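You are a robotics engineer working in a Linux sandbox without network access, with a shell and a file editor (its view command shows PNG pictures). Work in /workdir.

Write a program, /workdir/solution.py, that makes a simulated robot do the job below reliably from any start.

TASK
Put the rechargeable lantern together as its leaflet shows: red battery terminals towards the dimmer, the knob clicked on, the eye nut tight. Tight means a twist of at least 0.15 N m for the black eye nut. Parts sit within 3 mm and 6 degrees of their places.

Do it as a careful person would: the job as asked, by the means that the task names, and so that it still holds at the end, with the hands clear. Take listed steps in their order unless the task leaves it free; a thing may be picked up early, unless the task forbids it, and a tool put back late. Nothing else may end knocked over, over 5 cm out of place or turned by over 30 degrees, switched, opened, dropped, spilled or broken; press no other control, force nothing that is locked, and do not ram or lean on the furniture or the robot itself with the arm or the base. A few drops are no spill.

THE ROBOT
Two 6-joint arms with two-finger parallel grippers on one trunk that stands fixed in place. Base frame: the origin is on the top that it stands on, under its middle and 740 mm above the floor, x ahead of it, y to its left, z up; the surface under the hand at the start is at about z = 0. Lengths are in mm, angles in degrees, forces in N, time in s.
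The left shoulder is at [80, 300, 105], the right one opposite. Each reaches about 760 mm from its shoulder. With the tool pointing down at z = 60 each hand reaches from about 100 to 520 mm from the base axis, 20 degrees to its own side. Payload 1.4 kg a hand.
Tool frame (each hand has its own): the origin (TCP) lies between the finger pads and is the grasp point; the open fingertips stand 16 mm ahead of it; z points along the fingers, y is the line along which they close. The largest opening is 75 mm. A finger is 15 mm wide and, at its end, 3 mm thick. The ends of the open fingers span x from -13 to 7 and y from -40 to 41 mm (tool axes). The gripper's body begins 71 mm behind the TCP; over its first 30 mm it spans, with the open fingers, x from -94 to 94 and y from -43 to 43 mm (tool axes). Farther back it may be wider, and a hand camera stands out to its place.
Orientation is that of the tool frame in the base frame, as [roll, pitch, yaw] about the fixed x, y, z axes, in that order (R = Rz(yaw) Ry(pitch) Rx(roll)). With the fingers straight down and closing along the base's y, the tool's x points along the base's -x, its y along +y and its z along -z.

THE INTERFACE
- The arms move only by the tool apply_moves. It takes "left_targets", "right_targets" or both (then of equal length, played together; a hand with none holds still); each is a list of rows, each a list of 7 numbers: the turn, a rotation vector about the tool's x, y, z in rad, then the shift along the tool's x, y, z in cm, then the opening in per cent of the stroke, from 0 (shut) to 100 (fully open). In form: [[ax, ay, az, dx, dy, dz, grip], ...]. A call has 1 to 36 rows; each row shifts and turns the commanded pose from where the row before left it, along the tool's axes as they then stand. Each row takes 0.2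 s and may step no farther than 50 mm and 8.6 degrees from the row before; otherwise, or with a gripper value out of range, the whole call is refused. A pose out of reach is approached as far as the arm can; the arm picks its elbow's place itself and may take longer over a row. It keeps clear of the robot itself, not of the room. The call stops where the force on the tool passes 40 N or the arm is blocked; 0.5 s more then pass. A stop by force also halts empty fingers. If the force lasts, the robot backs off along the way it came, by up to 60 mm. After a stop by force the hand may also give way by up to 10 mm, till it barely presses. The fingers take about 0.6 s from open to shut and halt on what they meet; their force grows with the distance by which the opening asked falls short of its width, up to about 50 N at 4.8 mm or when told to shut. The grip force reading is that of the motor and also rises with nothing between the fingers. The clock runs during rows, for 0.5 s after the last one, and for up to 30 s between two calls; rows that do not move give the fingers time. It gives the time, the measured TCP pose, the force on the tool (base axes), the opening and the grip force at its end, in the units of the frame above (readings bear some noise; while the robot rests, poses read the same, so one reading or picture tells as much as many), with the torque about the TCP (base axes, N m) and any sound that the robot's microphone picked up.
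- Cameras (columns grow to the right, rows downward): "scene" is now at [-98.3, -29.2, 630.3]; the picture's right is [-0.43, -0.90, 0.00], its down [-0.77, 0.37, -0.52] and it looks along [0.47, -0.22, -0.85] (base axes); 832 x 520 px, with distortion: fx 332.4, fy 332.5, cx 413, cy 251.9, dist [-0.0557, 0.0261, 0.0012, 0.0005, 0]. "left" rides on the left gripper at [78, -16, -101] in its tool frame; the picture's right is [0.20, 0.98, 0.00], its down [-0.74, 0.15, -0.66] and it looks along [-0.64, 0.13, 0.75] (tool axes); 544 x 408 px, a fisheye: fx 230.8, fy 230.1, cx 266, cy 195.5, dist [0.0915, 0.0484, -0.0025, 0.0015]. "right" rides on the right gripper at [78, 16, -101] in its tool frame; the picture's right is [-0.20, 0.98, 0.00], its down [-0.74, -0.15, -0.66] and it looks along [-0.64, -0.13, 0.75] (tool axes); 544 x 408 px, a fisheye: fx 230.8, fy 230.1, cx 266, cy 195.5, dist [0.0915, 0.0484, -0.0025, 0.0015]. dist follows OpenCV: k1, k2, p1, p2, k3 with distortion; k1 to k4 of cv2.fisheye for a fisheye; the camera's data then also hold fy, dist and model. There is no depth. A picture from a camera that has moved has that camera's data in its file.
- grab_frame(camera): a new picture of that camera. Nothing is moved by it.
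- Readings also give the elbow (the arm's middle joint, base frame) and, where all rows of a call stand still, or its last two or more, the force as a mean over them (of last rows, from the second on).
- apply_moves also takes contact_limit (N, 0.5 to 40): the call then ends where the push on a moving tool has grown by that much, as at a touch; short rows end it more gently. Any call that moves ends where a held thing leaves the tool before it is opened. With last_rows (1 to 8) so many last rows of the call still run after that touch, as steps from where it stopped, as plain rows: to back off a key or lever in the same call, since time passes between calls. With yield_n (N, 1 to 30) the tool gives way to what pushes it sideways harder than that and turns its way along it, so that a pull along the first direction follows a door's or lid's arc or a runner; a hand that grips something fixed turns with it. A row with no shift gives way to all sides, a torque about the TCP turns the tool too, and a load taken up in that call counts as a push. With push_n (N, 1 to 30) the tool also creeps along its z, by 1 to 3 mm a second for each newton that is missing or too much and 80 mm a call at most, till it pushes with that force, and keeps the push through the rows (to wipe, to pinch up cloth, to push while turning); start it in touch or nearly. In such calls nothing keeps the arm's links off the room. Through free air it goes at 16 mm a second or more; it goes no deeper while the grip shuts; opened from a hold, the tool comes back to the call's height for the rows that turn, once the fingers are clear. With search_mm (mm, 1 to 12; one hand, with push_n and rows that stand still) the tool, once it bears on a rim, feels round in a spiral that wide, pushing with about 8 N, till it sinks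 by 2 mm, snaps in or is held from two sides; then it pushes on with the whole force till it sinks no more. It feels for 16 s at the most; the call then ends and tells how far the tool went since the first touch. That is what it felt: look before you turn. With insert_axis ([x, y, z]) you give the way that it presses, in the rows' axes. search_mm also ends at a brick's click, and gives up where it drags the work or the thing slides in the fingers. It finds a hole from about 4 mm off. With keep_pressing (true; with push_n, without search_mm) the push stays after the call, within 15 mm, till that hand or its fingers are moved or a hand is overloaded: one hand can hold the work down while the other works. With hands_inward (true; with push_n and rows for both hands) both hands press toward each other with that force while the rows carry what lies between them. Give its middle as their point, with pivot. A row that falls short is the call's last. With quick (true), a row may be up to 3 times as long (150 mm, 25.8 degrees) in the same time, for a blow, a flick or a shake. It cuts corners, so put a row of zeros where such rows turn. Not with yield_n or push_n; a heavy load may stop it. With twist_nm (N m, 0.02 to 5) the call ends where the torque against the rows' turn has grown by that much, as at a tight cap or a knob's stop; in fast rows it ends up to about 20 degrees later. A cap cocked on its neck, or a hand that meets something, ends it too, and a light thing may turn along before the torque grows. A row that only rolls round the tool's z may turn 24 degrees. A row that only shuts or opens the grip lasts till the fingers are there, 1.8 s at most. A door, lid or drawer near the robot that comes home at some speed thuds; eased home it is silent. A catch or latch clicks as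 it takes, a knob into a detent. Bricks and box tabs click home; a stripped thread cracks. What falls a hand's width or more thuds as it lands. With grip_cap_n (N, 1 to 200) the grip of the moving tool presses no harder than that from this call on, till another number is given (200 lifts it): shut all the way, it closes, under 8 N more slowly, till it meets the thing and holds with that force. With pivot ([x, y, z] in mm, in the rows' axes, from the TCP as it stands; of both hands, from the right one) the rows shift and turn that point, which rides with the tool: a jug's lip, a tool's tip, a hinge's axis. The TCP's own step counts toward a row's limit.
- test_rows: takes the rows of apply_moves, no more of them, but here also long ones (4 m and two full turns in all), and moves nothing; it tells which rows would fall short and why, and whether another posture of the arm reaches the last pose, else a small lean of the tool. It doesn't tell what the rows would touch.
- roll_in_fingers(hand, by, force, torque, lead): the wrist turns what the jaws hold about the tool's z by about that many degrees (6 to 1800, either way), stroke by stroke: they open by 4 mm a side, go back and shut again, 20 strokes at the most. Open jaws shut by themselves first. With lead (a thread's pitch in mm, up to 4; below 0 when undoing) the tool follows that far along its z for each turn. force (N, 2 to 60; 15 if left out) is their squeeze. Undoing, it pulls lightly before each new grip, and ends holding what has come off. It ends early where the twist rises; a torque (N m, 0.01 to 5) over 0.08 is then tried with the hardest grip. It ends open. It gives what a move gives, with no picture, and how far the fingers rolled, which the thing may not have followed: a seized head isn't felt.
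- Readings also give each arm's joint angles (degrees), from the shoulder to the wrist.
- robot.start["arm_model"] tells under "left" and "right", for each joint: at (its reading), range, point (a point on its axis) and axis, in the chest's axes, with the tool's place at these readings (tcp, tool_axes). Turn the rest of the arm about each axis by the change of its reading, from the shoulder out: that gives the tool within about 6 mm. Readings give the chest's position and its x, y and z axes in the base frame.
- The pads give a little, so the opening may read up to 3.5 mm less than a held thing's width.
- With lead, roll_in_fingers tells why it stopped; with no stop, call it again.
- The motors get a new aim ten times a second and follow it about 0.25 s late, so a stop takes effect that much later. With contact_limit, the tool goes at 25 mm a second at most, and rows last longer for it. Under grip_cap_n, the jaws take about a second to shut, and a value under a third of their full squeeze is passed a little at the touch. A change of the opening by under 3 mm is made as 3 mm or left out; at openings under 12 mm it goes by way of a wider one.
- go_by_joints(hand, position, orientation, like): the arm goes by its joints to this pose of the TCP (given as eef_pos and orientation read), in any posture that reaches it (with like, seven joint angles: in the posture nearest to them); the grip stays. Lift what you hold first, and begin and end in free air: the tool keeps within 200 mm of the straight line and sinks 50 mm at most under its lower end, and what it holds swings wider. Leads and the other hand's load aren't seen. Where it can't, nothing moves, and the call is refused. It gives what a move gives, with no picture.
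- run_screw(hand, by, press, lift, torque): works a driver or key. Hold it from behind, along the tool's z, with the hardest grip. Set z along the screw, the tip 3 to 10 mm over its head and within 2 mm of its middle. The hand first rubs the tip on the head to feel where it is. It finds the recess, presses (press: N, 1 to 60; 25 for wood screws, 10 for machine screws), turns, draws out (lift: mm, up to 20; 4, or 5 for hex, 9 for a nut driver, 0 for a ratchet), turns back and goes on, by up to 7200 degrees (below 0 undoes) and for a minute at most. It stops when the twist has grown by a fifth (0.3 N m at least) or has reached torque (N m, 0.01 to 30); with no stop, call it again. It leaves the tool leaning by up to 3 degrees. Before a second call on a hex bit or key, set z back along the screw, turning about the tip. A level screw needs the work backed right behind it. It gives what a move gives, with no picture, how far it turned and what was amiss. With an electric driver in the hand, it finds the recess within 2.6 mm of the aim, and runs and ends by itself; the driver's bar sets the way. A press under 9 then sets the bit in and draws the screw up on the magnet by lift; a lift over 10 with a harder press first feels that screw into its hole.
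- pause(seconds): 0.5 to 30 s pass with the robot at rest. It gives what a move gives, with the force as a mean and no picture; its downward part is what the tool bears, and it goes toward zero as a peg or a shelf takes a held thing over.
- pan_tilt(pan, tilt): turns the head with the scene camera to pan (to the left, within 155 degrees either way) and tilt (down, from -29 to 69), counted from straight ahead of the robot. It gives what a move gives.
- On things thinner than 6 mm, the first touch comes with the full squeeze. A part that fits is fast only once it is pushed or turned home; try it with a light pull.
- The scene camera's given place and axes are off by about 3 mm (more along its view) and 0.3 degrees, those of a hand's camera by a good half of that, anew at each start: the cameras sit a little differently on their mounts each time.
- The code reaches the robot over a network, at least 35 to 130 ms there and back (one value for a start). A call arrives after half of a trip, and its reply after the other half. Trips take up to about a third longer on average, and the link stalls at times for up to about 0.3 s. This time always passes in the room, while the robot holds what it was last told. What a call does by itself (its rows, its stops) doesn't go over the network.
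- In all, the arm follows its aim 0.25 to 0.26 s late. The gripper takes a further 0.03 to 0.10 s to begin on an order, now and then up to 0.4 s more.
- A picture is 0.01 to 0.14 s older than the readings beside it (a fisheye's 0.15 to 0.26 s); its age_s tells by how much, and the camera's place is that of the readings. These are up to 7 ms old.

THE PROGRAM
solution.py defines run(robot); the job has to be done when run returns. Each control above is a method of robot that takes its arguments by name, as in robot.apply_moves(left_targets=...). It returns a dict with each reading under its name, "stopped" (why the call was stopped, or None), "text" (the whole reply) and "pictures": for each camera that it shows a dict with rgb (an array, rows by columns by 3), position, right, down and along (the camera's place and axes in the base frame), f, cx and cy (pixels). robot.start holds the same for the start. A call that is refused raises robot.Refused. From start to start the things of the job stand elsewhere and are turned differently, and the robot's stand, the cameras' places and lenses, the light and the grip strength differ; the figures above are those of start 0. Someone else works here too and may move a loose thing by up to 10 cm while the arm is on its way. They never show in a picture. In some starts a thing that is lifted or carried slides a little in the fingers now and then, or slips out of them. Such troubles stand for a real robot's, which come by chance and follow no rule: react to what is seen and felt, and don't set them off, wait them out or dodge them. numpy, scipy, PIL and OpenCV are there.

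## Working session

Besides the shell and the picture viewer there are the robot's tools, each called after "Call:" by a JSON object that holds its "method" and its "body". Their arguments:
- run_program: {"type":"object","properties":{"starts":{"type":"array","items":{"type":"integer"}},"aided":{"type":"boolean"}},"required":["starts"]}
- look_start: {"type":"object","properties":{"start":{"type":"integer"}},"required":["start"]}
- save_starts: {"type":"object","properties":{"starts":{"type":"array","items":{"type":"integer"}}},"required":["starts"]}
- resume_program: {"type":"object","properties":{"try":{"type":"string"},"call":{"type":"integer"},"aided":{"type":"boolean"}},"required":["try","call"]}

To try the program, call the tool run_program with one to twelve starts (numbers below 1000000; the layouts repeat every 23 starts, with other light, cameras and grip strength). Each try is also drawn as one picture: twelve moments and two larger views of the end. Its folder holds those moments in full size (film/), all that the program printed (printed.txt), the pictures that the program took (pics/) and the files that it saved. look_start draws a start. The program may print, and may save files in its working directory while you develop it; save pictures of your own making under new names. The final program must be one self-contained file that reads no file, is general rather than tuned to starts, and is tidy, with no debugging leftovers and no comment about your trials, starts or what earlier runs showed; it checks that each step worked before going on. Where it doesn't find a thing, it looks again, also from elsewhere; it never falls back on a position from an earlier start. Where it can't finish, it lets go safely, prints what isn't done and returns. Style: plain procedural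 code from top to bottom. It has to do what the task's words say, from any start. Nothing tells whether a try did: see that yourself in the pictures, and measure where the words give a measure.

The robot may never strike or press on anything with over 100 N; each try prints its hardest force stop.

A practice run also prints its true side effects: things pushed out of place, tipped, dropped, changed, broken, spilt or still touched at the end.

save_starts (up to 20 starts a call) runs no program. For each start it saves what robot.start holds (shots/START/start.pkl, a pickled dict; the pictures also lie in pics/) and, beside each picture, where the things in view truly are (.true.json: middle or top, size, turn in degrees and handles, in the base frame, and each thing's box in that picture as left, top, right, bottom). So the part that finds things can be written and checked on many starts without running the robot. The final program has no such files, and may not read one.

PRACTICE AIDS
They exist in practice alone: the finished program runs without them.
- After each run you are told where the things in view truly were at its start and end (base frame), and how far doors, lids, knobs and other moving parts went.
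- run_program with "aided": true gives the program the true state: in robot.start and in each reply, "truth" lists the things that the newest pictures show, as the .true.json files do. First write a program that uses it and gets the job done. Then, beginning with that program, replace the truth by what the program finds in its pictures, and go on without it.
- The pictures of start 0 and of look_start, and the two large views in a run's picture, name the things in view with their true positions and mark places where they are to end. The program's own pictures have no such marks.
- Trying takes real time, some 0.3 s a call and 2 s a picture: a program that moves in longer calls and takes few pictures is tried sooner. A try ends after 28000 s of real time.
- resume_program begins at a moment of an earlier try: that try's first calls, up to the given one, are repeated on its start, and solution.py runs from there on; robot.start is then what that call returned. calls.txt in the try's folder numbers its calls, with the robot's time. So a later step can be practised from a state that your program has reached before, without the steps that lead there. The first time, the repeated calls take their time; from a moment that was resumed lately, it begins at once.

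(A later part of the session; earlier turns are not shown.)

```bash
cd /workdir/dev && cat src/70_motion* src/80_look*
```

```text
# ---------------------------------------------------------------- moving the arms

STIFFNESS = np.array([80., 80, 80, 10, 10, 10])  # N m per radian
FRICTION = np.array([.4, .64, .5, .38, .42, .35])  # degrees by which a joint trails its command

link = {"heard": ""}  # the robot, its last reply, and the sounds since they were last asked for


def read_pose(reply, hand):
    pose = shift(*reply[hand + "_eef_pos"])
    pose[:3, :3] = Rotation.from_euler("xyz", reply[hand + "_orientation"], degrees=True).as_matrix()
    return pose


def connect(robot):
    link.update(robot=robot, reply=robot.start)
    for hand in HANDS:
        tool, gap = read_pose(robot.start, hand), robot.start[hand + "_finger_gap"]
        joints = arm_joints(hand, tool)
        arms[hand] = {"joints": joints, "trail": joints, "gap": gap, "command": tool, "opening": min(100, gap / .75),
                      "lead": np.array([-FRICTION, FRICTION]), "errors": np.zeros(18), "calibrated": False, "barred": [],
                      "mount": inv(tool) @ camera_pose(robot.start["pictures"][hand])}
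        doubt(hand, ARM_SPREAD)
        align_camera(hand, robot.start["pictures"][hand])


def ask(control, **arguments):
    try:
        return getattr(link["robot"], control)(**arguments)
    except link["robot"].Refused as refusal:
        raise Trouble(f"the robot refused {control}: {refusal}")


def call(control, **arguments):
    reply = link["reply"] = ask(control, **arguments)
    for hand in HANDS:
        note_joints(hand, read_pose(reply, hand))
        arms[hand]["gap"] = reply[hand + "_finger_gap"]
    link["heard"] += str(reply.get("heard") or "")
    return reply


def picture(camera):
    return ask("grab_frame", camera=camera)["pictures"][camera]


def commanded(hand):
    return arm_joints(hand, arms[hand]["command"])


def rows_through(hand, poses):
    steps = untwist(inv(poses[:-1]) @ poses[1:])
    rows = np.c_[np.radians(steps[:, 3:]), steps[:, :3] / 10, np.full(len(steps), arms[hand]["opening"])]
    return {hand + "_targets": rows.tolist()}


def falls_short(hand, poses, reply):
    """Whether the robot says that a row is out of its reach; the first such posture is barred from now on."""
    row = re.search(r"(?:out of reach|would fall short).*?row (\d+)", reply["text"])
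    if row:
        arms[hand]["barred"].append(arm_joints(hand, poses[int(row[1])]) + offsets(hand))
    return bool(row)


def passable(hand, path):
    """Asks the robot whether the arm can go through these true joint angles."""
    joints = path[np.int32(np.linspace(0, len(path) - 1, 36))] - offsets(hand)
    poses = np.r_[[arms[hand]["command"]], tool_pose(hand, joints.clip(JOINT_LOW + .2, JOINT_HIGH - .2))]
    return not falls_short(hand, poses, ask("test_rows", **rows_through(hand, poses)))


def play(hand, joints, **options):
    """Commands these joint angles row by row; returns whether the robot went through them all."""
    arm, poses = arms[hand], [arms[hand]["command"]]
    for before, after in zip([commanded(hand), *joints], joints):
        after = np.clip(after, JOINT_LOW + .2, JOINT_HIGH - .2)
        step = untwist(inv(poses[-1]) @ tool_pose(hand, after))
        pieces = 1 + int(max(norm(step[:3]) / 40, norm(step[3:]) / 7))
        poses += list(tool_pose(hand, np.linspace(before, after, pieces + 1)[1:]))
    for first in range(0, len(poses) - 1, 36):
        chunk = np.array(poses[first:first + 37])
        for row in arm_joints(hand, chunk):
            arm["trail"] = np.clip(arm["trail"], row - arm["lead"][1] - .4, row - arm["lead"][0] + .4)
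        reply = call("apply_moves", **rows_through(hand, chunk), **options)
        if falls_short(hand, chunk, reply) or reply["stopped"]:
            arm["command"] = read_pose(reply, hand) if reply["stopped"] else tool_pose(hand, arm["joints"] + arm["lead"].mean(0))
            return False
        arm["command"] = chunk[-1]
    return True


def set_gap(hand, gap, **options):
    arms[hand]["opening"] = float(np.clip(gap / .75, 0, 100))
    play(hand, [commanded(hand)] * (7 if options else 2), **options)


def follow(hand, path, free=True):
    """Takes the arm through true joint angles, leading each joint by its friction, which free moves measure."""
    arm, commands = arms[hand], []
    start = at = arm["joints"]
    lead, way = commanded(hand) - at, np.zeros(6)
    for goal in np.array(path) - offsets(hand):
        moving = abs(goal - at) > .025
        way, at = np.where(moving, np.sign(goal - at), way), np.where(moving, goal, at)
        lead = np.where(way == 0, lead, np.where(way > 0, arm["lead"][1], arm["lead"][0]))
        commands.append(at + lead)
    if not play(hand, commands + commands[-1:]):
        raise Trouble(f"the {hand} hand was stopped: {link['reply']['stopped'] or 'out of reach'}")
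    if free:
        missed = ((at - arm["joints"]) * abs(way)).clip(-1, 1)
        shared = np.where(abs(at - start) > 3, 1, .35)
        arm["lead"] += missed * [np.where(way < 0, .9, shared), np.where(way > 0, .9, shared)]
        width = np.clip(arm["lead"][1] - arm["lead"][0], FRICTION, 4 * FRICTION)
        arm["lead"] = arm["lead"].mean(0).clip(-2.5, 2.5) + np.array([-width, width]) / 2


def eased(count):
    share = np.arange(1, count + 1) / count
    return share * share * (3 - 2 * share)


def travel(hand, goal, descent=0):
    """Takes the arm to a posture from which the tool can then go straight down by so much."""
    onward = arm_joints(hand, shift(z=np.linspace(0, -descent, 2 + int(descent / 3))) @ tool_pose(hand, goal))
    for _ in range(3):
        path = joint_path(route(hand, goal), .25)
        if passable(hand, np.r_[path[::4], onward]):
            rows = 4 + len(path) // (13 if parts_on(hand) else 17)
            return follow(hand, path[np.int32(np.round(eased(rows) * (len(path) - 1)))])
        if abs(onward - arms[hand]["barred"][-1]).max(1).min() < 2:
            break
    raise Trouble(f"the {hand} arm would meet the robot")


def line_to(hand, start, goal, step=6):
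    """The joint angles along a straight line of the tool."""
    way = untwist(inv(start) @ goal)
    shares = eased(1 + int(1.5 * max(norm(way[:3]), 3 * norm(way[3:])) / step))
    joints = arm_joints(hand, start @ twist(shares[:, None] * way))
    if joint_room(joints - offsets(hand)).min() < -1.5:
        raise Trouble(f"the {hand} hand cannot reach that far")
    return joints


def glide(hand, goal, step=9, free=True):
    follow(hand, line_to(hand, true_tool(hand), goal, step), free)


def reachable(hand, path):
    """As much of a path as the arm can follow."""
    return path[:np.append(joint_room(path - offsets(hand)) > -1.5, False).argmin()]


def lift(hand, height, free=True):
    """Takes the hand straight up by so much, or as far as it reaches."""
    path = reachable(hand, arm_joints(hand, shift(z=height * eased(1 + int(height / 6))) @ true_tool(hand)))
    if len(path):
        follow(hand, path, free)


def settle(hand, goal, within, point=(0, 0, 10)):
    """Brings a point of the tool to within so much of where it has to be."""
    for moves in range(4):
        error = untwist(inv(goal @ shift(*point)) @ true_tool(hand) @ shift(*point))
        if norm(error[:3]) < within and norm(error[3:]) < .25 + within / 2:
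            return
        if moves > 1 and norm(error[:3]) > 8:
            raise Trouble(f"something is in the {hand} hand's way")
        glide(hand, goal)


def strain(hand, joints, newtons):
    """How far the commands must run ahead of these postures for the pads to press straight down."""
    heights = (tool_pose(hand, joints[..., None, :] + np.r_[np.zeros((1, 6)), 1e-3 * np.eye(6)]) @ shift(*PAD))[..., Z, 3]
    return -newtons * np.degrees(np.degrees(heights[..., 1:] - heights[..., :1])) / STIFFNESS


def press_along(hand, path, newtons, **options):
    """Takes the arm through true joint angles while it presses down; returns whether it went all the way."""
    way, lead = (np.gradient(path, axis=0) / .1).clip(-1, 1), arms[hand]["lead"]
    commands = path - offsets(hand) + lead.mean(0) + way * (lead[1] - lead[0]) / 2 + strain(hand, path, newtons)
    return play(hand, commands, **options)


def relax(hand):
    play(hand, np.linspace(commanded(hand), arms[hand]["joints"] + arms[hand]["lead"].mean(0), 4)[1:])
# ---------------------------------------------------------------- looking

def sweep(pans):
    views = []
    for pan in pans:
        call("pan_tilt", pan=pan, tilt=56)
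        views.append(scene_view(picture("scene")))
    find_room(views)
    return views


def park(hand, swing=PARKED[0], lean=PARKED[1]):
    """Folds an arm up high, swung about that far inward from straight ahead."""
    postures = grid(np.arange(-130, 31, 10.), [-50, -35, -15, 10, 25], [50, 70, 90], [80], [90], [0])
    postures = postures[joint_room(postures) > 4]
    near, low = clearance(hand, postures, 75, obstacles())
    out = norm(tool_pose(hand, postures)[:, :2, 3] - shoulder(hand)[:2], axis=1)
    rating = 2 * np.minimum(near, 50) + np.minimum(low, 210) - .2 * out - abs(postures[:, :2] - [swing, lean]).sum(1)
    for posture in postures[np.argsort(-rating)[:4]]:
        if abs(posture - true_joints(hand)).max() < 6:
            return
        try:
            return travel(hand, posture)
        except Trouble:
            continue


def survey(names, found=()):
    """Finds parts with the head camera, with the arms held now this way and now that; returns those that never show."""
    views, found = [], list(found)
    for attempt, (swing, lean) in enumerate([(-120, 10), (-10, 25), (-70, -50), (20, -35)]):
        for hand in HANDS:
            park(hand, swing, lean)
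        views = views[-3:] + sweep((-50, 0, 50) if attempt < 2 else (-85, -30, 25, 80))
        found += [find for view in views[3 * (attempt > 0):] for find in candidates(view, names)]
        missing = choose_parts(found, names)
        if not missing:
            break
    find_clutter(views)
    return missing


def look_round(view, name):
    """Fits what a picture shows besides the named part."""
    for part in sorted(parts_on(None), key=lambda part: -RADIUS[part]):
        if part not in (name, things[name]["on"], *fallen) and in_view(view, part):
            (refine if part == "base" and name in fallen else sight)(view, part)
    for part in parts_on("base"):
        if part != name and in_view(view, part) and not carried_with("base"):
            refine(view, part)


def look(hand, name):
    """Takes a picture and fits the named part and others near by; returns whether that one showed."""
    view, body = hand_view(hand, picture(hand)), things[name]["on"] or name
    if name in fallen:
        shown = refine(view, name, 7)
    else:
        shown = sight(view, body) or body == "base" and refine(view, body, 6) or sight(view, body, far=True)
    if name != body:
        shown = sits(view, name)
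        if shown:
            refine(view, name, 5)
    look_round(view, name)
    return shown


def visit(hand, target, visited, slant=0):
    """Takes the hand's camera to a new side of a place."""
    for posture in viewpoints(hand, target, visited, slant)[:3]:
        try:
            travel(hand, posture)
            break
        except Trouble:
            continue
    visited.append(true_joints(hand))


def examine(hand, name):
    """Looks at a part from above: from several sides if the arm is new or the part's turn is not plain."""
    visited, sightings = [], 0
    needed = 1 if arms[hand]["calibrated"] else 5
    while len(visited) < needed + 3:
        visit(hand, middle(name), visited)
        sightings += look(hand, name)
        if sightings >= needed and (things[name]["turn known"] or len(SYMMETRY[KIND[name]]) > 2):
            arms[hand]["calibrated"] = True
            return True
    return False


def calibrate(hand):
    """Calibrates an arm on a large part in easy reach."""
    if not arms[hand]["calibrated"]:
        examine(hand, min(set(parts_on(None)) - fallen, key=lambda part: reach_error(hand, middle(part), 320) - RADIUS[part]))


def support(hand, views, name, guess):
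    """Takes up a guess at where a part is; returns how well its edges and colours then fit these views."""
    assume(name, *guess)
    colours = agreement(views, strewn(name, 1000), located(name)[None], middle(name))[0]
    anew = (hand_view(hand, view) for view in views)
    return min(colours, .05 + colours / 5) + np.mean([merit(fit(view, name, inv(view["pose"]) @ located(name), 5)) for view in anew])


def best_guess(hand, name):
    """Looks round where a part was, three slanted views at a time; returns the last views and how the part lies in them, if it shows."""
    proud = 2.5 * (name in ("knob", "nut"))
    seated = "base", shift(z=proud) @ SEAT[name], SEATED_SPREAD + proud * np.eye(6)[Z]
    aims, visited, views = [middle(name)], [], []
    for last in (False, False, True):
        for _ in range(3):
            visit(hand, aims[-1], visited, -25)
            views.append(hand_view(hand, picture(hand)))
            look_round(views[-1], name)
            weigh_pixels(views[-1], name)
        places = likely_places(views, name, aims[0])
        guesses = [seated] + [(None, lie_of(views[-3:], name, place), [2, 2, 2, 4, 4, 4]) for place in places]
        scores = [support(hand, views[-3:], name, guess) + .12 * (guess is seated) for guess in guesses]
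        guess = guesses[np.argmax(scores)] if max(scores) > .62 else None
        assume(name, *(guess or guesses[1]))
        aims.append(middle(name) if guess else max(places, key=lambda place: norm(place - aims, axis=1).min() > 40))
        if last or guess and norm(aims[-1] - aims[-2]) < 60:
            return views[-3:], guess


def search(hand, name):
    """Finds out how a part lies that may have fallen: in its seat, upright on the table or askew; returns whether it showed."""
    before = things[name]["on"], things[name]["pose"], SEATED_SPREAD
    fallen.add(name)
    assume(name, None, located(name), SEATED_SPREAD)
    calibrate(hand)
    views, guess = best_guess(hand, name)
    assume(name, *(guess or before))
    if guess:
        for view in views:
            refine(hand_view(hand, view), name, 5)
        things[name].update({"seen": True, "turn known": name in parts_on("base")})
    pose = located(name)
    standing = guess and on_table(name, pose) and pose[Z, Z] > .99
    if standing:
        assume_on_table(name, shift(*pose[:2, 3]) @ turn(Z, heading(pose)), 2, 5)
    if standing or things[name]["on"]:
        fallen.remove(name)
    return bool(guess)
```

```bash
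cd /workdir/dev && cat src/85_handle* src/90_run*
```

```text
# ---------------------------------------------------------------- picking and placing

GRIP_FORCE, FULL_GRIP = 35, 200
# Where a part may meet a rim: the height above its seat, and how widely it then feels by shifting and by turning.
RIMS = {"battery": [(10, .5, .55)], "dimmer": [(10, .5, 1)], "deck": [(113, .6, 0), (13, .1, 2)], "knob": [(9, .55, 0)],
        "reflector": [(14, .55, 0)], "column": [(99.5, .55, 0)], "globe": [(10, .55, 0)],
        "hood": [(32, .55, 0), (5, .4, 0)], "nut": [(6, .55, 0)]}
PUSH = {"battery": 21, "dimmer": 13, "knob": 21}  # N that press a part home while it is held
NUDGE = [1, 1, 0, 0, 0, 1.5]  # how far work on the lantern may shift and turn it
THREAD_PITCH, THREAD_USED = 1., 5.
TIGHT = .22  # N m beyond the twist of the running nut


def close_on(hand, name, width):
    set_gap(hand, 0, grip_cap_n=FULL_GRIP if KIND[name] == "battery" else GRIP_FORCE)
    arms[hand]["hold"] = arms[hand]["gap"]
    if abs(arms[hand]["gap"] + 1 - width) > 4:
        raise Trouble(f"the fingers did not close on the {name}")


def lost_hold(hand):
    return arms[hand]["gap"] < .6 * arms[hand]["hold"]


def pick(hand, name, grip):
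    """Picks a part up; returns False, with nothing done, if it is no longer where the grip was planned for."""
    (tool, (_, _, width, yaws, _)), planned, clear = grip, located(name), way_out(name)
    near = nearness(hand, arm_joints(hand, planned @ tool), wide_gap(width), obstacles(name, *parts_on(name)))
    set_gap(hand, wide_gap(width) + np.clip(2 * near - 1, -8, 0))
    travel(hand, arm_joints(hand, raised(planned @ tool, clear)), clear)
    for height in (25, 0):
        shown = look(hand, name) or name in fallen
        moved_by = untwist(inv(planned) @ located(name))
        if not shown or norm(moved_by[:3]) > 12 or norm(moved_by[3:]) > 12:
            return False
        settle(hand, raised(located(name) @ tool, height), 2 if height else 1.1)
    refine(hand_view(hand, picture(hand)), name, 6)
    close_on(hand, name, width)
    # The fingers centre what they close on and square it with their faces.
    astray = untwist(shift(*-PAD) @ held_pose(hand, name) @ tool @ shift(*PAD))
    held = shift(*PAD) @ twist(astray * [1, 0, 1, 0, 1, yaws is None]) @ shift(*-PAD) @ inv(tool)
    assume(name, hand, inv(located(hand)) @ true_tool(hand) @ held, [.9, .9, .7, .6, .6, .8])
    lift(hand, clear)
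    check_hold(hand, name)
    return True


def check_hold(hand, name):
    """Measures how a part lies in the fingers, where it may have slid or turned; returns the picture's view."""
    if lost_hold(hand):
        raise Trouble(f"the {name} slipped out of the fingers")
    view = hand_view(hand, picture(hand))
    doubt(name, [.2, .2, .3, .3, .3, .3])
    before, pose, pad = covariance.copy(), located(name), true_tool(hand) @ shift(*PAD)
    slides = [pad @ shift(x, 0, z) @ turn(Y, lean) @ inv(pad) @ pose
              for x, z, lean in grid([0, -4, 4], [0, 5, -3], [0, -5, 5]) if not x * lean]
    spins = [pose @ turn(Z, degrees) for degrees in (-12, -6, 6, 12) if KIND[name] in ("dimmer", "deck")]
    swings = [pad @ shift(z=z) @ turn(Y, lean) @ inv(pad) @ pose for z, lean in grid([0, 8], range(-40, 41, 10))]
    best, chosen = .4, (before, None)
    for guesses, slide, lean, cost in (([pose], 0, 0, 0), (slides + spins, 4, 3, .15), (swings, 6, 20, .3)):
        if best < .9 - cost:
            steps = twist(1e-3 * np.diag([.75 * slide, slide / 40, slide, slide / 8, lean, slide / 8]))
            play_room = untwist(inv(pose) @ pad @ steps @ inv(pad) @ pose) / 1e-3
            covariance[np.ix_(SLOTS[name], SLOTS[name])] += play_room.T @ play_room + np.diag([0, 0, 0, 0, 0, slide ** 2])
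            for guess in guesses:
                result = fit(view, name, inv(view["pose"]) @ guess, 6 if slide else 4)
                if merit(result) - cost > best:
                    best, chosen = merit(result) - cost, (covariance.copy(), result)
    covariance[:] = chosen[0]
    if chosen[1]:
        accept(view, chosen[1])
    return view


def shown_share(hand, tool, points):
    """How many of these points the hand's camera would see past the fingers and their load."""
    camera = tool @ inv(true_tool(hand)) @ located(hand) @ arms[hand]["mount"]
    shapes = [posed(inv(camera) @ tool, hand_shape(arms[hand]["gap"]))]
    shapes += [posed(inv(camera) @ tool @ held_pose(hand, name), PLAIN[KIND[name]]) for name in parts_on(hand)]
    local = moved(inv(camera), points)
    directions = local / norm(local, axis=1, keepdims=True)
    return np.mean((cast(join(*shapes)[0], directions)[0] < 0) & (directions[:, Z] > .6) & (abs(directions[:, Y]) < .62))


def seat_tool(hand, name, degrees):
    """The tool's pose that puts a held part in its seat, turned by so much."""
    place = located("base") @ SEAT[name]
    if name == "knob":
        place = located("deck") @ inv(SEAT["deck"]) @ SEAT[name]
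    if name == "deck":
        place = place @ turn(Z, np.degrees(things["dimmer"]["pose"][X, 3] / -SEAT["dimmer"][Y, 3]))
    return place @ turn(Z, degrees) @ inv(held_pose(hand, name))


def lookout(hand, name, above, tried):
    """A posture near a pose of the tool, if it can be with the load over the rod's top, from which the base shows."""
    rim = moved(turn(Z, np.arange(0, 360, 20)), np.array([[RADIUS["base"], 0, 22.]]))[:, 0]
    marks = moved(located("base"), np.r_[rim, grid([0], [0], range(70, 160, 15))])
    higher = max(0, ROD_TOP + 5 - SEAT[name][Z, 3] - LEAD_IN[name])
    steps = grid([0, -50, 50, -100, 100], [0, -50, 50, -100, 100], np.unique([0, higher]))
    tools = shift(*steps.T) @ above
    joints = arm_joints(hand, tools)
    near = clearance(hand, joints, arms[hand]["gap"], obstacles(), load_balls(name, held_pose(hand, name)))[0]
    rating = np.array([min(shown_share(hand, tool, marks), .75) for tool in tools]) - norm(steps - [0, 0, higher], axis=1) / 1000
    for earlier in tried:
        rating -= .4 * ramp(abs(joints - earlier).max(1), 15, 0)
    rating[1:] -= 9 * ((joint_room(joints - offsets(hand)) < 2) | (near < min(8, near[0])))[1:]
    return joints[rating.argmax()]


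def approach_seat(hand, name):
    """Carries a part to above its seat, looking at the base on the way; returns the turn that suits the arm best."""
    tried = []
    for _ in range(4):
        base, turns = located("base"), np.array(SYMMETRY[KIND[name]])
        ratings = rate_seating(hand, name, base, turn(Z, turns) @ inv(held_pose(hand, name)), arms[hand]["gap"], 2.5)
        if not np.isfinite(ratings.max()):
            raise Trouble(f"the {name} cannot be seated as it is held")
        degrees = turns[ratings.argmax()] + NUT_STROKE / 2 * (name == "nut")
        tried.append(lookout(hand, name, shift(z=LEAD_IN[name]) @ seat_tool(hand, name, degrees), tried))
        travel(hand, tried[-1])
        check_hold(hand, name)
        if look(hand, "base") and things["base"]["turn known"] and norm(untwist(inv(base) @ located("base"))) < 10:
            above = shift(z=LEAD_IN[name]) @ seat_tool(hand, name, degrees)
            travel(hand, arm_joints(hand, above), LEAD_IN[name] - LET_GO[name])
            return degrees
    raise Trouble("the base does not show")


def height_over(hand, tool):
    return true_tool(hand)[Z, 3] - tool[Z, 3]


def sink(hand, tool, height, step=8, slack=2.4):
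    """Lowers the hand to a height over a pose in short steps; returns whether nothing held it up."""
    aim = height_over(hand, tool)
    while aim > height:
        aim = max(height, aim - step)
        glide(hand, shift(z=aim) @ tool, 4, free=False)
        if height_over(hand, tool) > aim + slack:
            return False
    return True


def feel_in(hand, name, tool, rim, sideways, swing):
    """Taps on a rim, ever wider round, until the part goes past it; returns the pose that it went in on, or None."""
    for _ in range(12):
        if sink(hand, tool, rim + 4, slack=5):
            break
    centre, touches, level, drift = held_pose(hand, name), [], rim, np.zeros(2)
    for tap in range(25):
        step = tap ** .5 * np.array([sideways * np.cos(2.4 * tap), sideways * np.sin(2.4 * tap), 0, 0, 0, swing * np.sin(1.9 * tap)])
        wanted = tool @ centre @ twist(step) @ inv(centre)
        trial = shift(*-drift) @ wanted
        if len(reachable(hand, arm_joints(hand, shift(z=[level + 4, level - 10]) @ trial))) < 2:
            continue
        if tap:
            glide(hand, shift(z=level + 4) @ trial, 6, free=False)
        glide(hand, shift(z=level - 6) @ trial, 4, free=False)
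        if height_over(hand, tool) < level - 1.5:
            glide(hand, shift(z=level - 10) @ trial, 4, free=False)
            if height_over(hand, tool) < max(rim, level - 1) - min(5, rim / 2):
                return trial
        touches.append(height_over(hand, tool))
        level = np.median(touches)
        drift = (drift + .35 * ((true_tool(hand) - wanted) @ centre)[:2, 3]).clip(-2, 2)
    return None


def rub(hand, radius):
    """Circles with a light push, so that a part that hangs on an edge drops in."""
    angle = np.linspace(0, 4 * np.pi, 25)
    out = radius * np.sin(angle / 4)
    press_along(hand, arm_joints(hand, shift(out * np.cos(angle), out * np.sin(angle)) @ true_tool(hand)), 4)


def clicked():
    return "snap" in link["heard"]


def press_home(hand, most):
    """Presses down ever harder, up to so many newtons or until something clicks."""
    start = true_tool(hand)
    for newtons in range(5, most + 1, 4):
        if not clicked():
            press_along(hand, arm_joints(hand, shift(z=[min(0, height_over(hand, start))] * 2) @ start), newtons)
    relax(hand)


def line_up(hand, name, degrees):
    """Holds a part just over the first rim on its way; returns the tool's pose at the seat."""
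    foot, rim = held_pose(hand, name)[:3, 3], RIMS[KIND[name]][0][0]
    settle(hand, shift(z=rim + 6) @ seat_tool(hand, name, degrees), 2, foot)
    refine(check_hold(hand, name), "base")
    tool = seat_tool(hand, name, degrees)
    settle(hand, shift(z=rim + 4) @ tool, .8, foot)
    return tool


def push_in(hand, name, tool):
    """Takes a part past its rims and presses it home; returns whether it got past them."""
    link["heard"] = ""
    for rim in RIMS[KIND[name]]:
        tool = feel_in(hand, name, tool, *rim)
        if tool is None:
            return False
    if LET_GO[name]:
        for _ in range(3):
            if height_over(hand, tool) < LET_GO[name] - 1:
                glide(hand, shift(z=LET_GO[name]) @ tool, free=False)
        return True
    for _ in range(12):
        if sink(hand, tool, -2.5, slack=4) or height_over(hand, tool) < 5:
            break
        rub(hand, 1.5)
    if KIND[name] in PUSH:
        press_home(hand, PUSH[KIND[name]])
    elif height_over(hand, tool) > 1.5:
        rub(hand, 1.5)
    relax(hand)
    return True


def seat(hand, name):
    """Lowers a held part into its seat; returns the pose that it has there on the base."""
    degrees = approach_seat(hand, name)
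    if name == "nut":
        sink(hand, line_up(hand, name, degrees), 3, 2.5)
        rub(hand, 2.5)
        turn_nut(hand, inv(held_pose(hand, name)), [])
        return shift(z=THREAD_USED) @ SEAT[name]
    for _ in range(4):
        if push_in(hand, name, line_up(hand, name, degrees)):
            refine(check_hold(hand, name), "base")
            error = untwist(inv(located("base") @ SEAT[name] @ turn(Z, degrees)) @ located(name))
            if clicked() or error[Z] < LET_GO[name] + 4 + RADIUS[name] / 20 and norm(error[3:5]) < 12:
                return SEAT[name] @ turn(Z, degrees)
        lift(hand, max(0, RIMS[KIND[name]][0][0] + 6 + SEAT[name][Z, 3] - located(name)[Z, 3]), free=False)
        doubt("base", NUDGE)
    raise Trouble(f"the {name} does not go into its seat")


def press_knob():
    """Presses on the knob's top with the shut fingertips."""
    poses, _, rating = grips_of("knob")
    knob = shift(z=HEIGHT["knob"] - GRIPS["knob"][0][0]) @ located("knob")
    ratings = {hand: rating - abs(TILTS)[:, None] + rate_path(hand, knob @ poses, (0, 15, 30), 0, obstacles("knob")) for hand in HANDS}
    hand, tool = handiest("knob", ratings)
    tips = moved(tool, np.array([(PAD[X], 0, 16)]))[0]
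    tool = located("knob") @ shift(-tips[X], -tips[Y], HEIGHT["knob"] - GRIPS["knob"][0][0]) @ tool
    set_gap(hand, 0, grip_cap_n=GRIP_FORCE)
    travel(hand, arm_joints(hand, shift(z=30) @ tool), 30)
    settle(hand, shift(z=10) @ tool, 1)
    sink(hand, tool, -1, 3)
    press_home(hand, 33)
    lift(hand, 30)
    if not clicked():
        print("The knob was pressed home, but no click was heard.")


def handiest(name, ratings):
    """Gets the hand ready that is rated best for a part on the lantern; returns it and its tool's pose."""
    hand = max(HANDS, key=lambda hand: ratings[hand].max() - 12 * (not arms[hand]["calibrated"]))
    rating, (tool, _) = best_grip(name, ratings[hand])
    if not np.isfinite(rating):
        raise Trouble(f"no hand can reach the {name}")
    park(other_hand(hand))
    examine(hand, "base")
    return hand, tool


def turn_nut(hand, grip, strokes, push=9):
    """One stroke clockwise, pressing so that the lantern stays; returns the twists on the way and their rise over the free strokes'."""
    start, twists = true_tool(hand), []
    centre = shift(*(start @ inv(grip))[:3, 3])
    running = np.median(strokes[:10], 0) if len(strokes) > 2 else np.full(NUT_STROKE // 15, .15)
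    for first in range(0, NUT_STROKE, 15):
        press_along(hand, arm_joints(hand, centre @ turn(Z, -np.linspace(first, first + 15, 4)) @ inv(centre) @ start), push)
        twists.append(link["reply"][hand + "_torque"][Z])
        rise = np.array(twists) - running[:len(twists)]
        if rise[-1] > TIGHT or rise[-2:].sum() > TIGHT * 1.2:
            break
    return twists, rise[-1]


def tighten():
    """Screws the nut down until a fresh grip meets the full twist at once."""
    poses, (width,), rating = grips_of("nut")
    hand, grip = handiest("nut", {hand: rating + rate_seating(hand, "nut", located("base"), poses, width, 1) for hand in HANDS})
    grip = turn(Z, heading(located("base")) + NUT_STROKE / 2) @ shift(z=2) @ grip
    set_gap(hand, width + 10)
    travel(hand, arm_joints(hand, shift(*located("nut")[:3, 3] + [0, 0, LEAD_IN["nut"]]) @ grip), LEAD_IN["nut"])
    strokes, force, push = [], GRIP_FORCE, 9
    for _ in range(36):
        refine(hand_view(hand, picture(hand)), "base")
        settle(hand, shift(*located("nut")[:3, 3]) @ grip, 1)
        set_gap(hand, 0, grip_cap_n=force)
        if abs(arms[hand]["gap"] + 1 - width) > 4:
            raise Trouble("the fingers did not close on the nut")
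        twists, rise = turn_nut(hand, grip, strokes, push)
        if len(twists) == NUT_STROKE // 15:
            strokes.append(twists)
        elif rise < TIGHT:
            force, push = FULL_GRIP, min(push + 4, 21)
        relax(hand)
        set_gap(hand, width + 10)
        height = max(0, things["nut"]["pose"][Z, 3] - SEAT["nut"][Z, 3] - THREAD_PITCH * len(twists) * 15 / 360) * (len(twists) > 1)
        assume("nut", "base", shift(z=height) @ SEAT["nut"], [.2, .2, .3, .2, .2, .1])
        if len(twists) == 1:
            return lift(hand, 35)
        doubt("base", NUDGE)
        back = turn(Z, heading(true_tool(hand) @ inv(grip)) * (1 - eased(16)))
        follow(hand, arm_joints(hand, shift(*located("nut")[:3, 3]) @ back @ grip))
    raise Trouble("the nut does not come tight")


def let_go(hand):
    """Opens the fingers a little, but does not leave them wedged against what is round them."""
    relax(hand)
    gap = arms[hand]["gap"] + 6.5
    set_gap(hand, gap)
    if arms[hand]["gap"] < min(gap, 75) - 2.5:
        set_gap(hand, arms[hand]["gap"] - .5)


def put_down(hand, name, goal):
    travel(hand, arm_joints(hand, shift(z=55) @ goal @ inv(held_pose(hand, name))), 55)
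    check_hold(hand, name)
    tool = goal @ inv(held_pose(hand, name))
    settle(hand, shift(z=6) @ tool, 1.5)
    sink(hand, tool, -2)
    let_go(hand)
    assume_on_table(name, goal, 2, 2)
    if goal[Z, Z] < .999:
        fallen.add(name)
    lift(hand, 55)


def back_off(hand):
    """Lifts the hand until it and its load are clear of all things, or as clear as they get."""
    load = [load_balls(name, held_pose(hand, name)) for name in parts_on(hand)]
    path = reachable(hand, arm_joints(hand, shift(z=np.arange(0, 165, 5.)) @ true_tool(hand)))
    if len(path):
        lift(hand, 5 * np.minimum(*clearance(hand, path, arms[hand]["gap"], obstacles(), *load)).clip(max=12).argmax())
# ---------------------------------------------------------------- the job

relays = []  # the parts that were set down on the way to their seats
redone = []  # the parts that were taken off their seats again


def nearest_hand(name):
    return min(HANDS, key=lambda hand: reach_error(hand, located(name)[:3, 3], 0) - 150 * arms[hand]["calibrated"])


def loose_parts():
    return [name for name in list(PARTS)[1:] if name not in parts_on("base")]


def locate(name):
    """Makes sure of a part's pose with a hand's camera, searching the table anew if it is not where it was."""
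    for searches in range(5):
        if searches or name not in things:
            survey(loose_parts() + ["base"] * (not parts_on("base")))
        if name in fallen and name not in things:
            assume_on_table(name, located("base") @ SEAT[name], 30, 1)
        if name in things:
            hand = nearest_hand(name)
            park(other_hand(hand))
            if name not in fallen and examine(hand, name):
                return
            if name != "base" and "seen" in things[name]:
                fallen.add(name)
            if name in fallen and search(hand, name) and (name in fallen or things[name]["on"] or examine(hand, name)):
                return
            mistakes.append((KIND[name], located(name)))
        if searches and name != "base":
            fallen.add(name)
    raise Stuck(f"the {name} does not show")


def take(name, plan):
    """Picks a part up as planned; returns False if the plan has to be made anew."""
    hand, grip, _ = plan
    park(other_hand(hand))
    if arms[hand]["calibrated"]:
        return pick(hand, name, grip)
    if name in fallen or not examine(hand, name):
        calibrate(hand)
    return False


def place_base():
    """Moves the base to where all its seats are in easy reach; returns whether it stands there."""
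    locate("base")
    plan = plan_base() if relays.count("base") < 2 else None
    if plan and take("base", plan):
        put_down(plan[0], "base", plan[2])
        relays.append("base")
    return plan is None


def mount(hand, name):
    """Seats a held part, lets go and checks that it sits."""
    pose = seat(hand, name)
    let_go(hand)
    assume(name, "base", pose, SEATED_SPREAD)
    doubt("base", NUDGE)
    lift(hand, LEAD_IN[name] - LET_GO[name])
    visit(hand, middle(name), [], -15)
    if not (look(hand, name) or redone.count(name) < 2 and search(hand, name)):
        print(f"The {name} went down into its seat, but does not show there plainly.")
    if name not in parts_on("base"):
        redone.append(name)
        raise Trouble(f"the {name} does not sit right")


def place_part(name):
    """Makes the next move with a part; returns whether it is now in its seat and fast."""
    if not things["base"]["turn known"]:
        locate("base")
    if name not in parts_on("base"):
        locate(name)
    if name not in parts_on("base"):
        hand, _, goal = plan = plan_righting(name) if name in fallen else plan_part(name, 10 + 14 * relays.count(name))
        if not take(name, plan):
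            return False
        if goal is not None:
            put_down(hand, name, plan_rest(hand, name) if name in fallen else goal)
            relays.append(name)
            return False
        mount(hand, name)
    if name == "knob" and not clicked():
        press_knob()
    if name == "nut":
        tighten()
    return True


def recover():
    """After a mishap: lifts the hands clear, and sets down what they still hold."""
    for hand in HANDS:
        relax(hand)
        for name in parts_on(hand):
            if lost_hold(hand):
                plumb = grid(*located(name)[:2, 3:], range(0, 170, 5))
                things.pop(name)
                assume_on_table(name, shift(*plumb[np.argmax(distance(plumb, obstacles()) > 0)]), 30, 1)
                fallen.update({name} - {"base"})
        if not parts_on(hand) and not arms[hand]["opening"]:
            let_go(hand)
        back_off(hand)
        for name in parts_on(hand):
            put_down(hand, name, plan_rest(hand, name))


def persist(step, *arguments):
    """Repeats a step until it says that it is done, recovering from its mishaps."""
    for hand in HANDS:
        arms[hand]["barred"].clear()
    shaken = False
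    for _ in range(18):
        try:
            if shaken:
                recover()
            shaken = False
            if step(*arguments):
                return
        except Trouble as trouble:
            print(f"Trying again: {trouble}.")
            shaken = True
    raise Stuck("there were too many mishaps")


def withdraw():
    """Leaves the hands empty and clear, as well as that can be done."""
    for _ in range(3):
        try:
            recover()
            break
        except Trouble as trouble:
            print(f"While letting go: {trouble}.")
    for hand in HANDS:
        park(hand)


def run(robot):
    connect(robot)
    to_do = list(PARTS)[1:]
    try:
        found = [find for view in sweep((-50, 0, 50)) for find in candidates(view, PARTS)]
        choose_parts(found, list(PARTS))
        survey(list(PARTS), found)
        persist(place_base)
        while to_do:
            persist(place_part, to_do[0])
            to_do.pop(0)
        print("The lantern is together.")
    except (Trouble, Stuck) as trouble:
        print(f"Stopped, as {trouble}. Not done: {', '.join(to_do)}.")
    withdraw()
```

```bash
cd /workdir/dev && cat ed.py wrap.py lg sm && cat ov.py && cat el3.py && ls /workdir /workdir/tries 2>/dev/null | tail -40
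```

```text
def sub(f,a,b):
    if '/' not in f:
        import glob; g=glob.glob(f'/workdir/dev/src/{f}*'); f=g[0] if g else '/workdir/dev/'+f
    s=open(f).read(); assert s.count(a)==1,(f,a[:60],s.count(a)); open(f,'w').write(s.replace(a,b))
def put(f,name,text):
    """replace a top-level function"""
    import glob,re; f=glob.glob(f'/workdir/dev/src/{f}*')[0]; s=open(f).read()
    m=re.search(r'^def '+name+r'\(.*?(?=^\S|\Z)',s[0:],re.S|re.M)
    i=s.index('def '+name+'('); 
    m=re.compile(r'\n\n\n(?=\S)').search(s,i); j=m.start() if m else len(s.rstrip('\n'))
    if text.strip(): s=s[:i]+text.strip('\n')+s[j:]
    else: s=(s[:i].rstrip('\n')+s[j:])
    open(f,'w').write(s)
# ======== development only
import gzip as _gz, pickle as _pk, time as _tm, traceback as _tb, copy as _cp, os as _os, glob as _gl
np.set_printoptions(precision=2, suppress=True, linewidth=170)
_G = globals(); _D = {'n': 0, 'depth': 0, 't0': _tm.time()}; _CALLS = []; _SNAPS = []
_LOG = open('log.txt', 'w')
_print = print
def print(*a): _say('PRINT', *a)
def _say(*a):
    _LOG.write(f"[{_D['n']:4d}] " + ' ' * _D['depth'] + ' '.join(str(x) for x in a) + '\n'); _LOG.flush()
_STATE = ('arms', 'things', 'room', 'table_shades', 'mistakes', 'covariance', 'relays', 'redone', 'fallen')
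def _state():
    seen = room.pop('seen', None); s = _cp.deepcopy({k: _G[k] for k in _STATE})
    if seen is not None: room['seen'] = s['room']['seen'] = seen
    return s
def _restore(s):
    for k in s:
        if isinstance(_G[k], (dict, set)): _G[k].clear(); _G[k].update(s[k])
        else: _G[k][:] = s[k]
class _Proxy:
    def __init__(s, r): s._r = r; s.start = r.start; s.Refused = r.Refused
    def __getattr__(s, k):
        def f(**kw):
            if _D['n'] > _D.get('max', 1500) or _tm.time() - _D['t0'] > _D.get('tmax', 7000): raise RuntimeError('dev limit')
            pre = _state() if k == 'grab_frame' else None
            r = getattr(s._r, k)(**kw); _D['n'] += 1
            c = {a: b for a, b in r.items() if a != 'pictures'}
            if pre: c['pic'] = {a: b for a, b in r['pictures'][kw['camera']].items() if a != 'rgb'}; c['state'] = pre
            _CALLS.append((_D['n'], k, kw, c))
            if r.get('truth'): _D['truth'] = r['truth']
            for l in r.get('text', '').split('\n'):
                if ':' not in l[:45] or 'sound' in l or 'heard' in l or ('stop' in l and 'so far' not in l) or 'reach' in l:
                    if 'joints allow' in l or 'every row is in reach' in l: continue
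                    if k != 'grab_frame' and l.strip(): _say('!!', l[:230])
            return r
        return f
def _short(x):
    if isinstance(x, dict) and 'rgb' in x: return x['camera']
    if isinstance(x, dict) and 'quality' in x: return f"q{x['quality']:.2f} s{x['surprise']:.0f}"
    if isinstance(x, np.ndarray) and x.shape == (4, 4): return f"<{x[0,3]:.1f},{x[1,3]:.1f},{x[2,3]:.1f},{heading(x):.0f}>"
    if isinstance(x, np.ndarray): return str(x.round().astype(int).tolist()) if x.size < 8 else '..'
    if isinstance(x, (list, tuple)): return '(' + ','.join(_short(y) for y in x[:6]) + ')'
    if isinstance(x, (float, np.floating)): return f'{x:.1f}'
    return str(x)[:60]
def _trace(name, enter=True, after=None):
    f = _G[name]
    def g(*a, **k):
        head = name + _short(a) + (str(k) if k else '')
        if enter: _say(head, f"t={_tm.process_time():.0f}"); _D['depth'] += 1
        try: r = f(*a, **k)
        except Trouble as e: _say('TROUBLE in', name, e); raise
        finally: _D['depth'] -= enter
        extra = after(r, *a, **k) if after else ''
        if extra is not None and (not enter or r is not None or extra): _say(*([] if enter else [head]), '->', _short(r), extra)
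        return r
    _G[name] = g
def _sd(n): return np.sqrt(np.diag(covariance)[SLOTS[n]])
def _thing(r, v, n, *a, **k): return f"{_D.pop('fit', '')} {untwist(things[n]['pose'])[:3] if things[n]['on'] else _short(things[n]['pose'])}" + (f" tilt {np.degrees(things[n]['pose'][:2, 2])}" if things[n]['on'] == 'base' else '')
def _fit(r, v, n, *a):
    if len(_D.get('fit', '')) > 100: return
    _D['fit'] = _D.get('fit', '') + ' ' + _short(r) + (f" d{r['change'][SLOTS[n]]}" if r and things[n]['on'] else '')
def _match(r, v, *a):
    if v['camera'] != 'scene': _D['fit'] = f'm{r[0]:.2f}'
def _err(r, h, T, *a, **k): return f'err {(true_tool(h) - T)[:3, 3]} {untwist(inv(T) @ true_tool(h))[3:]}'
for _n in ('survey', 'park', 'pick', 'approach_seat', 'feel_in', 'seat', 'mount', 'push_in', 'line_up', 'let_go', 'put_down', 'look', 'press_knob', 'tighten', 'recover', 'locate', 'plan_base', 'back_off', 'place_part', 'place_base'):
    if _n in _G: _trace(_n)
_trace('examine', True, lambda r, h, n: f"errors {arms[h]['errors'][:6]} {arms[h]['errors'][12:]}")
def _tilt(T): return f"{np.degrees(np.arctan2(T[2, 0], -T[2, 2])):.0f}/{np.degrees(np.arcsin(T[2, 1].clip(-1, 1))):.0f}"
def _lean(T): return f"{np.degrees(np.arccos(T[2, 2].clip(-1, 1))):.0f}"
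_trace('plan_part', True, lambda r, *a: f"tilt {_tilt(r[1][0])}")
_trace('plan_righting', True, lambda r, n: f"tilt {_tilt(located(n) @ r[1][0])} > {_tilt(r[2] @ r[1][0])} lean {_lean(located(n))} > {_lean(r[2])}")
_trace('plan_rest', True, lambda r, h, n: f"lean {_lean(r)}")
_trace('support', False, lambda r, h, v, n, g: [f"{r:.2f} lean {_lean(located(n))} {_D.pop('fit', '')}"[:60], None][int(r < .45)])
def _tr(n):
    t = [t for t in _D.get('truth', []) if _KN[KIND[n]] in t['name']]
    t = min(t, key=lambda t: norm(np.array(t['centre']) - located(n)[:3, 3]), default=None)
    return f" TRUE {t['centre']} {t['yaw']} {t['tilt']}" if t else ''
_trace('search', True, lambda r, h, n: f"on {things[n]['on']} fallen {n in fallen} mid {moved(located(n), np.array([[0, 0, HEIGHT[n] / 2]]))[0]} lean {_lean(located(n))}" + _tr(n))
for _n in ('sight', 'refine', 'sits'): _trace(_n, False, _thing)
for _n in ('rub', 'press_home'): _trace(_n, False, lambda r, h, *a: f'z {true_tool(h)[2, 3]:.1f}')
def _held(r, h, n, *a):
    _D.pop('fit', None); t = [t for t in _D.get('truth', []) if _KN[KIND[n]] in t['name']]
    t = min(t, key=lambda t: norm(np.array(t['centre']) - located(n)[:3, 3]), default=None)
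    return f"{_D.pop('acc', 'NOFIT')} held {untwist(held_pose(h, n))[:3]} mid {moved(located(n), np.array([[0, 0, HEIGHT[n] / 2]]))[0]} yaw {heading(located(n)):.0f} tilt {np.degrees(np.arccos(located(n)[2, 2])):.1f}" + (f" TRUE {t['centre']} {t['yaw']} {t['tilt']}" if t else '')
_KN = dict(base='base', battery='battery', dimmer='switch', deck='deck', knob='knob', reflector='reflector', column='column', globe='globe', hood='hood', nut='eye nut')
def _acc(r, v, res):
    n = [n for n in things if things[n]['on'] in HANDS]
    _D['acc'] = _short(res) + (f" d{res['change'][SLOTS[n[0]]]}" if n else '')
_trace('accept', False, _acc); _trace('check_hold', False, _held)
_trace('fit', False, _fit); _trace('match', False, _match)
_trace('glide', False, lambda r, h, T, *a, **k: _err(r, h, T) if k.get('free') is False and not a[:1] == () else None)
_trace('settle', False, _err); _trace('sink', False, lambda r, h, T, *a, **k: f'h {height_over(h, T):.1f}')
_trace('travel', False, lambda r, h, q, *a: f'miss {true_joints(h) - q}')
_trace('set_gap', False, lambda r, h, g, **k: f"gap {arms[h]['gap']} force {link['reply'][h + '_grasp_force']}")
_trace('turn_nut', False, lambda r, h, *a: f'{np.array(r[0])} z {true_tool(h)[2, 3]:.1f} ' + str([(t['centre'], t['yaw'], t['tilt']) for t in _D.get('truth', []) if 'eye nut' in t['name']]))
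_persist = persist
def persist(step, *a):
    name = a[0] if a else 'base'
    _SNAPS.append((_D['n'], name, _state())); _persist(step, *a)
    _say('TRUTH', [(t['name'][-9:], t['centre'], t['yaw'], t['tilt'], t['foot_top_z']) for t in _D.get('truth', []) if _KN[KIND[name]] in t['name'] or 'base' in t['name']])
_run = run
def _main(robot): _run(robot)
def run(robot):
    try: _main(_Proxy(robot))
    except Exception as e: _say(_tb.format_exc()); _print('EXC', repr(e))
    _f = _gz.open('dev.pkl.gz', 'wb', 1)
    _pk.dump(dict(calls=_CALLS, snaps=_SNAPS, end=_state(), start={k: v for k, v in robot.start.items() if k != 'pictures'}), _f); _f.close()
    _print('placed', len(parts_on('base')), 'cpu', round(_tm.process_time()), 'real', round(_tm.time() - _D['t0']))
def _resume(robot, run, n):
    d = _pk.load(_gz.open(f'/workdir/runs/{run}/dev.pkl.gz', 'rb'))
    s = [s[2] for s in d['snaps'] if s[0] == n] or [c[3]['state'] for c in d['calls'] if c[0] == n and 'state' in c[3]]
    _restore(s[0]); link.update(robot=robot, reply=robot.start); _D['n'] = n
#!/bin/bash
# lg run_start [from to] : log without the routine lines
d=$(ls -d /workdir/runs/$(printf %03d $((10#${1%%_*})))_* | head -1); [[ $1 == *_* ]] && d=/workdir/runs/$(printf %03d $((10#${1%%_*})))_start${1#*_}
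awk -v a=${2:-0} -v b=${3:-99999} '{n=substr($0,2,4)+0} n>=a && n<=b' $d/log.txt | grep -v -E "${SKIP:-glide|sink|park\(|-> True $|look\(|travel\(.*miss|sight\(.*-> True|set_gap.*force 0|^  File|^ |locate\(|back_off|examine\(|place_part\(|approach_seat\(|seat\(}" | sed 's/-> None//; s/  */ /g; s/ t=[0-9]*$//' | cut -c1-${W:-170}
#!/bin/bash
# summary of mishaps
for r in "$@"; do echo "== $r"; d=/workdir/runs/$(printf %03d $((10#${r%%_*})))_start${r#*_}
grep -E "DROP|PRINT|support|fallen (True|False)|lean [0-9]|TRUTH|Error|!! .*(left the tool|force)|survey\(" $d/log.txt | sed -E 's/  */ /g; s/support\([a-z]*,\([a-z,]*\),[a-z ]*,\((base|None).*\) -> [0-9.]*/sup \1/; s/-> \((left|right),.* tilt/\1 tilt/; s/TRUTH .*\((.[^(]*)\)\]/DONE \1/; s/PRINT Trying again://' | grep -v "practice drop" | cut -c1-${W:-130} | awk '/ sup /{printf "%s ", $(NF>3?(index($0,"[ ")==1?5:4):NF); next} {print}'; done
from util import *
import sys,copy,os,gzip
STATE=('arms','things','room','table_shades','mistakes','covariance')
def restore(s):
    s=copy.deepcopy(s)
    for k in s:
        g=getattr(L,k)
        if isinstance(g,(dict,set)): g.clear(); g.update(s[k])
        else: g[:]=s[k]
    for a in arms.values(): a.setdefault('barred',[]); a.setdefault('trail',a['joints'])
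    for k in ('fixed','clutter'):
        if k in room: room[k]=[p if len(p)==10 else solid(p[0],p[1],p[7],*p[2:7],p[8]) for p in room[k]]
_c={}
def rdir(run):
    if '_' in str(run) and '/' not in str(run): a,b=run.split('_'); return f'/workdir/runs/{int(a):03d}_start{b}'
    return run if '/' in str(run) else sorted(glob.glob(f'/workdir/runs/{int(run):03d}_*'))[0]
def load(run):
    d=rdir(run)
    if d not in _c: _c[d]=pickle.load(open(d+'/dev.pkl','rb') if os.path.exists(d+'/dev.pkl') else gzip.open(d+'/dev.pkl.gz'))
    return _c[d]
def grabs(run): return [c for c in load(run)['calls'] if c[1]=='grab_frame']
def pic(run,n):
    g=grabs(run); k=[c[0] for c in g].index(n); c=g[k]; cam=c[2]['camera']
    fs=sorted((f for f in glob.glob(rdir(run)+'/pics/*.png') if not os.path.basename(f).startswith('000')),key=lambda f:int(os.path.basename(f).split('_')[0]))
    f=fs[k+len(fs)-len(g)]; assert cam in f,(f,cam,len(fs),len(g))
    return cam,{**c[3]['pic'],'rgb':cv2.imread(f)[...,::-1].copy()},c[3]['state']
def view_at(run,n):
    cam,p,s=pic(run,n); restore(s)
    return scene_view(p) if cam=='scene' else hand_view(cam,p)
def edges(im,view,name,k,col=(255,255,0),local=None):
    local=inv(view['pose'])@located(name) if local is None else local
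    try: pts=outline(view,shape_of(name),local,neighbours(view,name))[0]
    except Exception as e: return
    for u,v in (pixels(view,moved(local,pts))+.5)*k: cv2.circle(im,(int(u),int(v)),0 if k<3 else 1,col,-1)
def overlay(view,names=None,k=2,centre=None,size=None,gain=1):
    im=cv2.resize(np.uint8((view['rgb']*float(gain)).clip(0,255)),None,fx=k,fy=k,interpolation=cv2.INTER_CUBIC)
    for n in (things if names is None else names):
        c=moved(inv(view['pose']),middle(n)[None])[0]
        if c[2]>0: edges(im,view,n,k,(0,255,255) if things[n]['on'] in HANDS else (255,255,0))
    if centre is not None:
        u,v=pixels(view,moved(inv(view['pose']),middle(centre)[None]))[0]*k
        im=cv2.getRectSubPix(im,(size*k,size*k),(float(int(u)),float(int(v))))
    return im
def save(ims,cols,f='/workdir/tmp/o.png',labels=None):
    h=max(i.shape[0] for i in ims); w=max(i.shape[1] for i in ims); rows=-(-len(ims)//cols)
    M=np.zeros((h*rows,w*cols,3),np.uint8)
    for j,i in enumerate(ims):
        y,x=j//cols*h,j%cols*w; M[y:y+i.shape[0],x:x+i.shape[1]]=i
        if labels: cv2.putText(M,str(labels[j]),(x+3,y+14),0,.5,(255,255,255),1)
    cv2.imwrite(f,M[...,::-1])
def diag(view,name,k=4,size=120,gain=1.2,refit=5,local=None,centre=None):
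    local=inv(view['pose'])@located(name) if local is None else local; r=None
    if refit:
        r=fit(view,name,local,refit); local=r['local'] if r else local
    im=cv2.resize(np.uint8((view['rgb']*float(gain)).clip(0,255)),None,fx=k,fy=k,interpolation=cv2.INTER_CUBIC)
    pts,out,sides,rim=outline(view,shape_of(name),local,neighbours(view,name))
    if len(pts):
        uv=pixels(view,moved(local,pts)); off,sure=find_edges(view,uv,out,sides,2)
        for p,o,f,s,sd in zip(uv,out,off,sure,sides.T):
            plain=COLOUR[sd[0]]!=COLOUR[sd[1]]
            col=(0,0,255) if s<(.25 if plain else .08) else (255,0,255) if abs(f)>1 else (0,255,0) if plain else (0,255,255)
            a=(p+.5)*k; b=(p+o*f*(s>.05)+.5)*k
            cv2.line(im,tuple(np.int32(a).tolist()),tuple(np.int32(b).tolist()),col,1); cv2.circle(im,tuple(np.int32(a).tolist()),1,col,-1)
    c=np.array([[0,0,HEIGHT[name]/2]]) if centre is None else np.array([centre])
    u,v=pixels(view,moved(local,c))[0]*k
    im=cv2.getRectSubPix(im,(size*k,size*k),(float(int(u)),float(int(v))))
    cv2.putText(im,f"{name} q{r['quality']:.2f} s{r['surprise']:.0f}" if r else name,(60,14),0,.5,(255,255,0),1)
    return im
if __name__=='__main__':
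    # ov.py run centre|- size k n...
    run,centre,size,k=sys.argv[1],sys.argv[2].replace('_',' '),int(sys.argv[3]),int(sys.argv[4]); ns=[int(x) for x in sys.argv[5:]]
    gain=float(os.environ.get('GAIN',1))
    ims=[overlay(view_at(run,n),[] if os.environ.get('RAW') else None,k,None if centre=='-' else centre,size,gain) for n in ns]
    save(ims,max(1,min(len(ims),1500//ims[0].shape[1])),labels=ns)
from ov import *
import ov
np.set_printoptions(precision=0,suppress=True,linewidth=200)
A=[];W=[]
for d in sorted(glob.glob('/workdir/runs/02[0-9]_*')):
    if not os.path.exists(d+'/dev.pkl.gz'): continue
    D=load(d); last=None
    if not D['snaps']: continue
    st=D['snaps'][0][2]
    for n,k,kw,c in D['calls']:
        if 'state' in c and 'base' in c['state']['things'] and 'fixed' in c['state']['room']: st=c['state']
        for h in HANDS:
            if h+'_targets' in kw and h+'_eef_pos' in c and not st['things']['base']['on']:
                e=st['arms'][h]['errors']; q=arm_joints(h,read_pose(c,h))+e[:6]+e[6:12]; t=[l for l in c['text'].split('\n') if 'leant' in l]
                up,fo,wr,T=link_poses(h,q); rod=moved(st['things']['base']['pose'],np.array([[0,0,ROD_TOP]]))
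                f,w=moved(inv(fo),rod)[0],moved(inv(wr),rod)[0]
                A.append([bool(t),*f,*w])
                tb=st['room']['table']; gap=st['room']['half'][1]-(inv(tb)@wr)[1,3]; nw=wr[:3,:3].T@tb[:3,1]
                W.append([bool(t),gap,*nw*100,*fo[:3,:3].T@tb[:3,1]*100,int(d.split('start')[1]),n])
                if t and (last is None or abs(q-last).max()>2) and (n<100 or n>250):
                    last=q; print(d[-3:],n,q,'rod in fore',f,'wrist',w,'wall',np.array(W[-1][1:8]))
    ov._c.clear()
A=np.array(A); F=A[A[:,0]==0]; print(F[np.argsort(norm(F[:,4:]-[-70,0,60],axis=1))[:60:5],1:])
W=np.array(W); print(W[np.argsort(W[:,1])[:40:4]])
/workdir:
dev
pics
runs
shots
solution.py
start0
tmp
```

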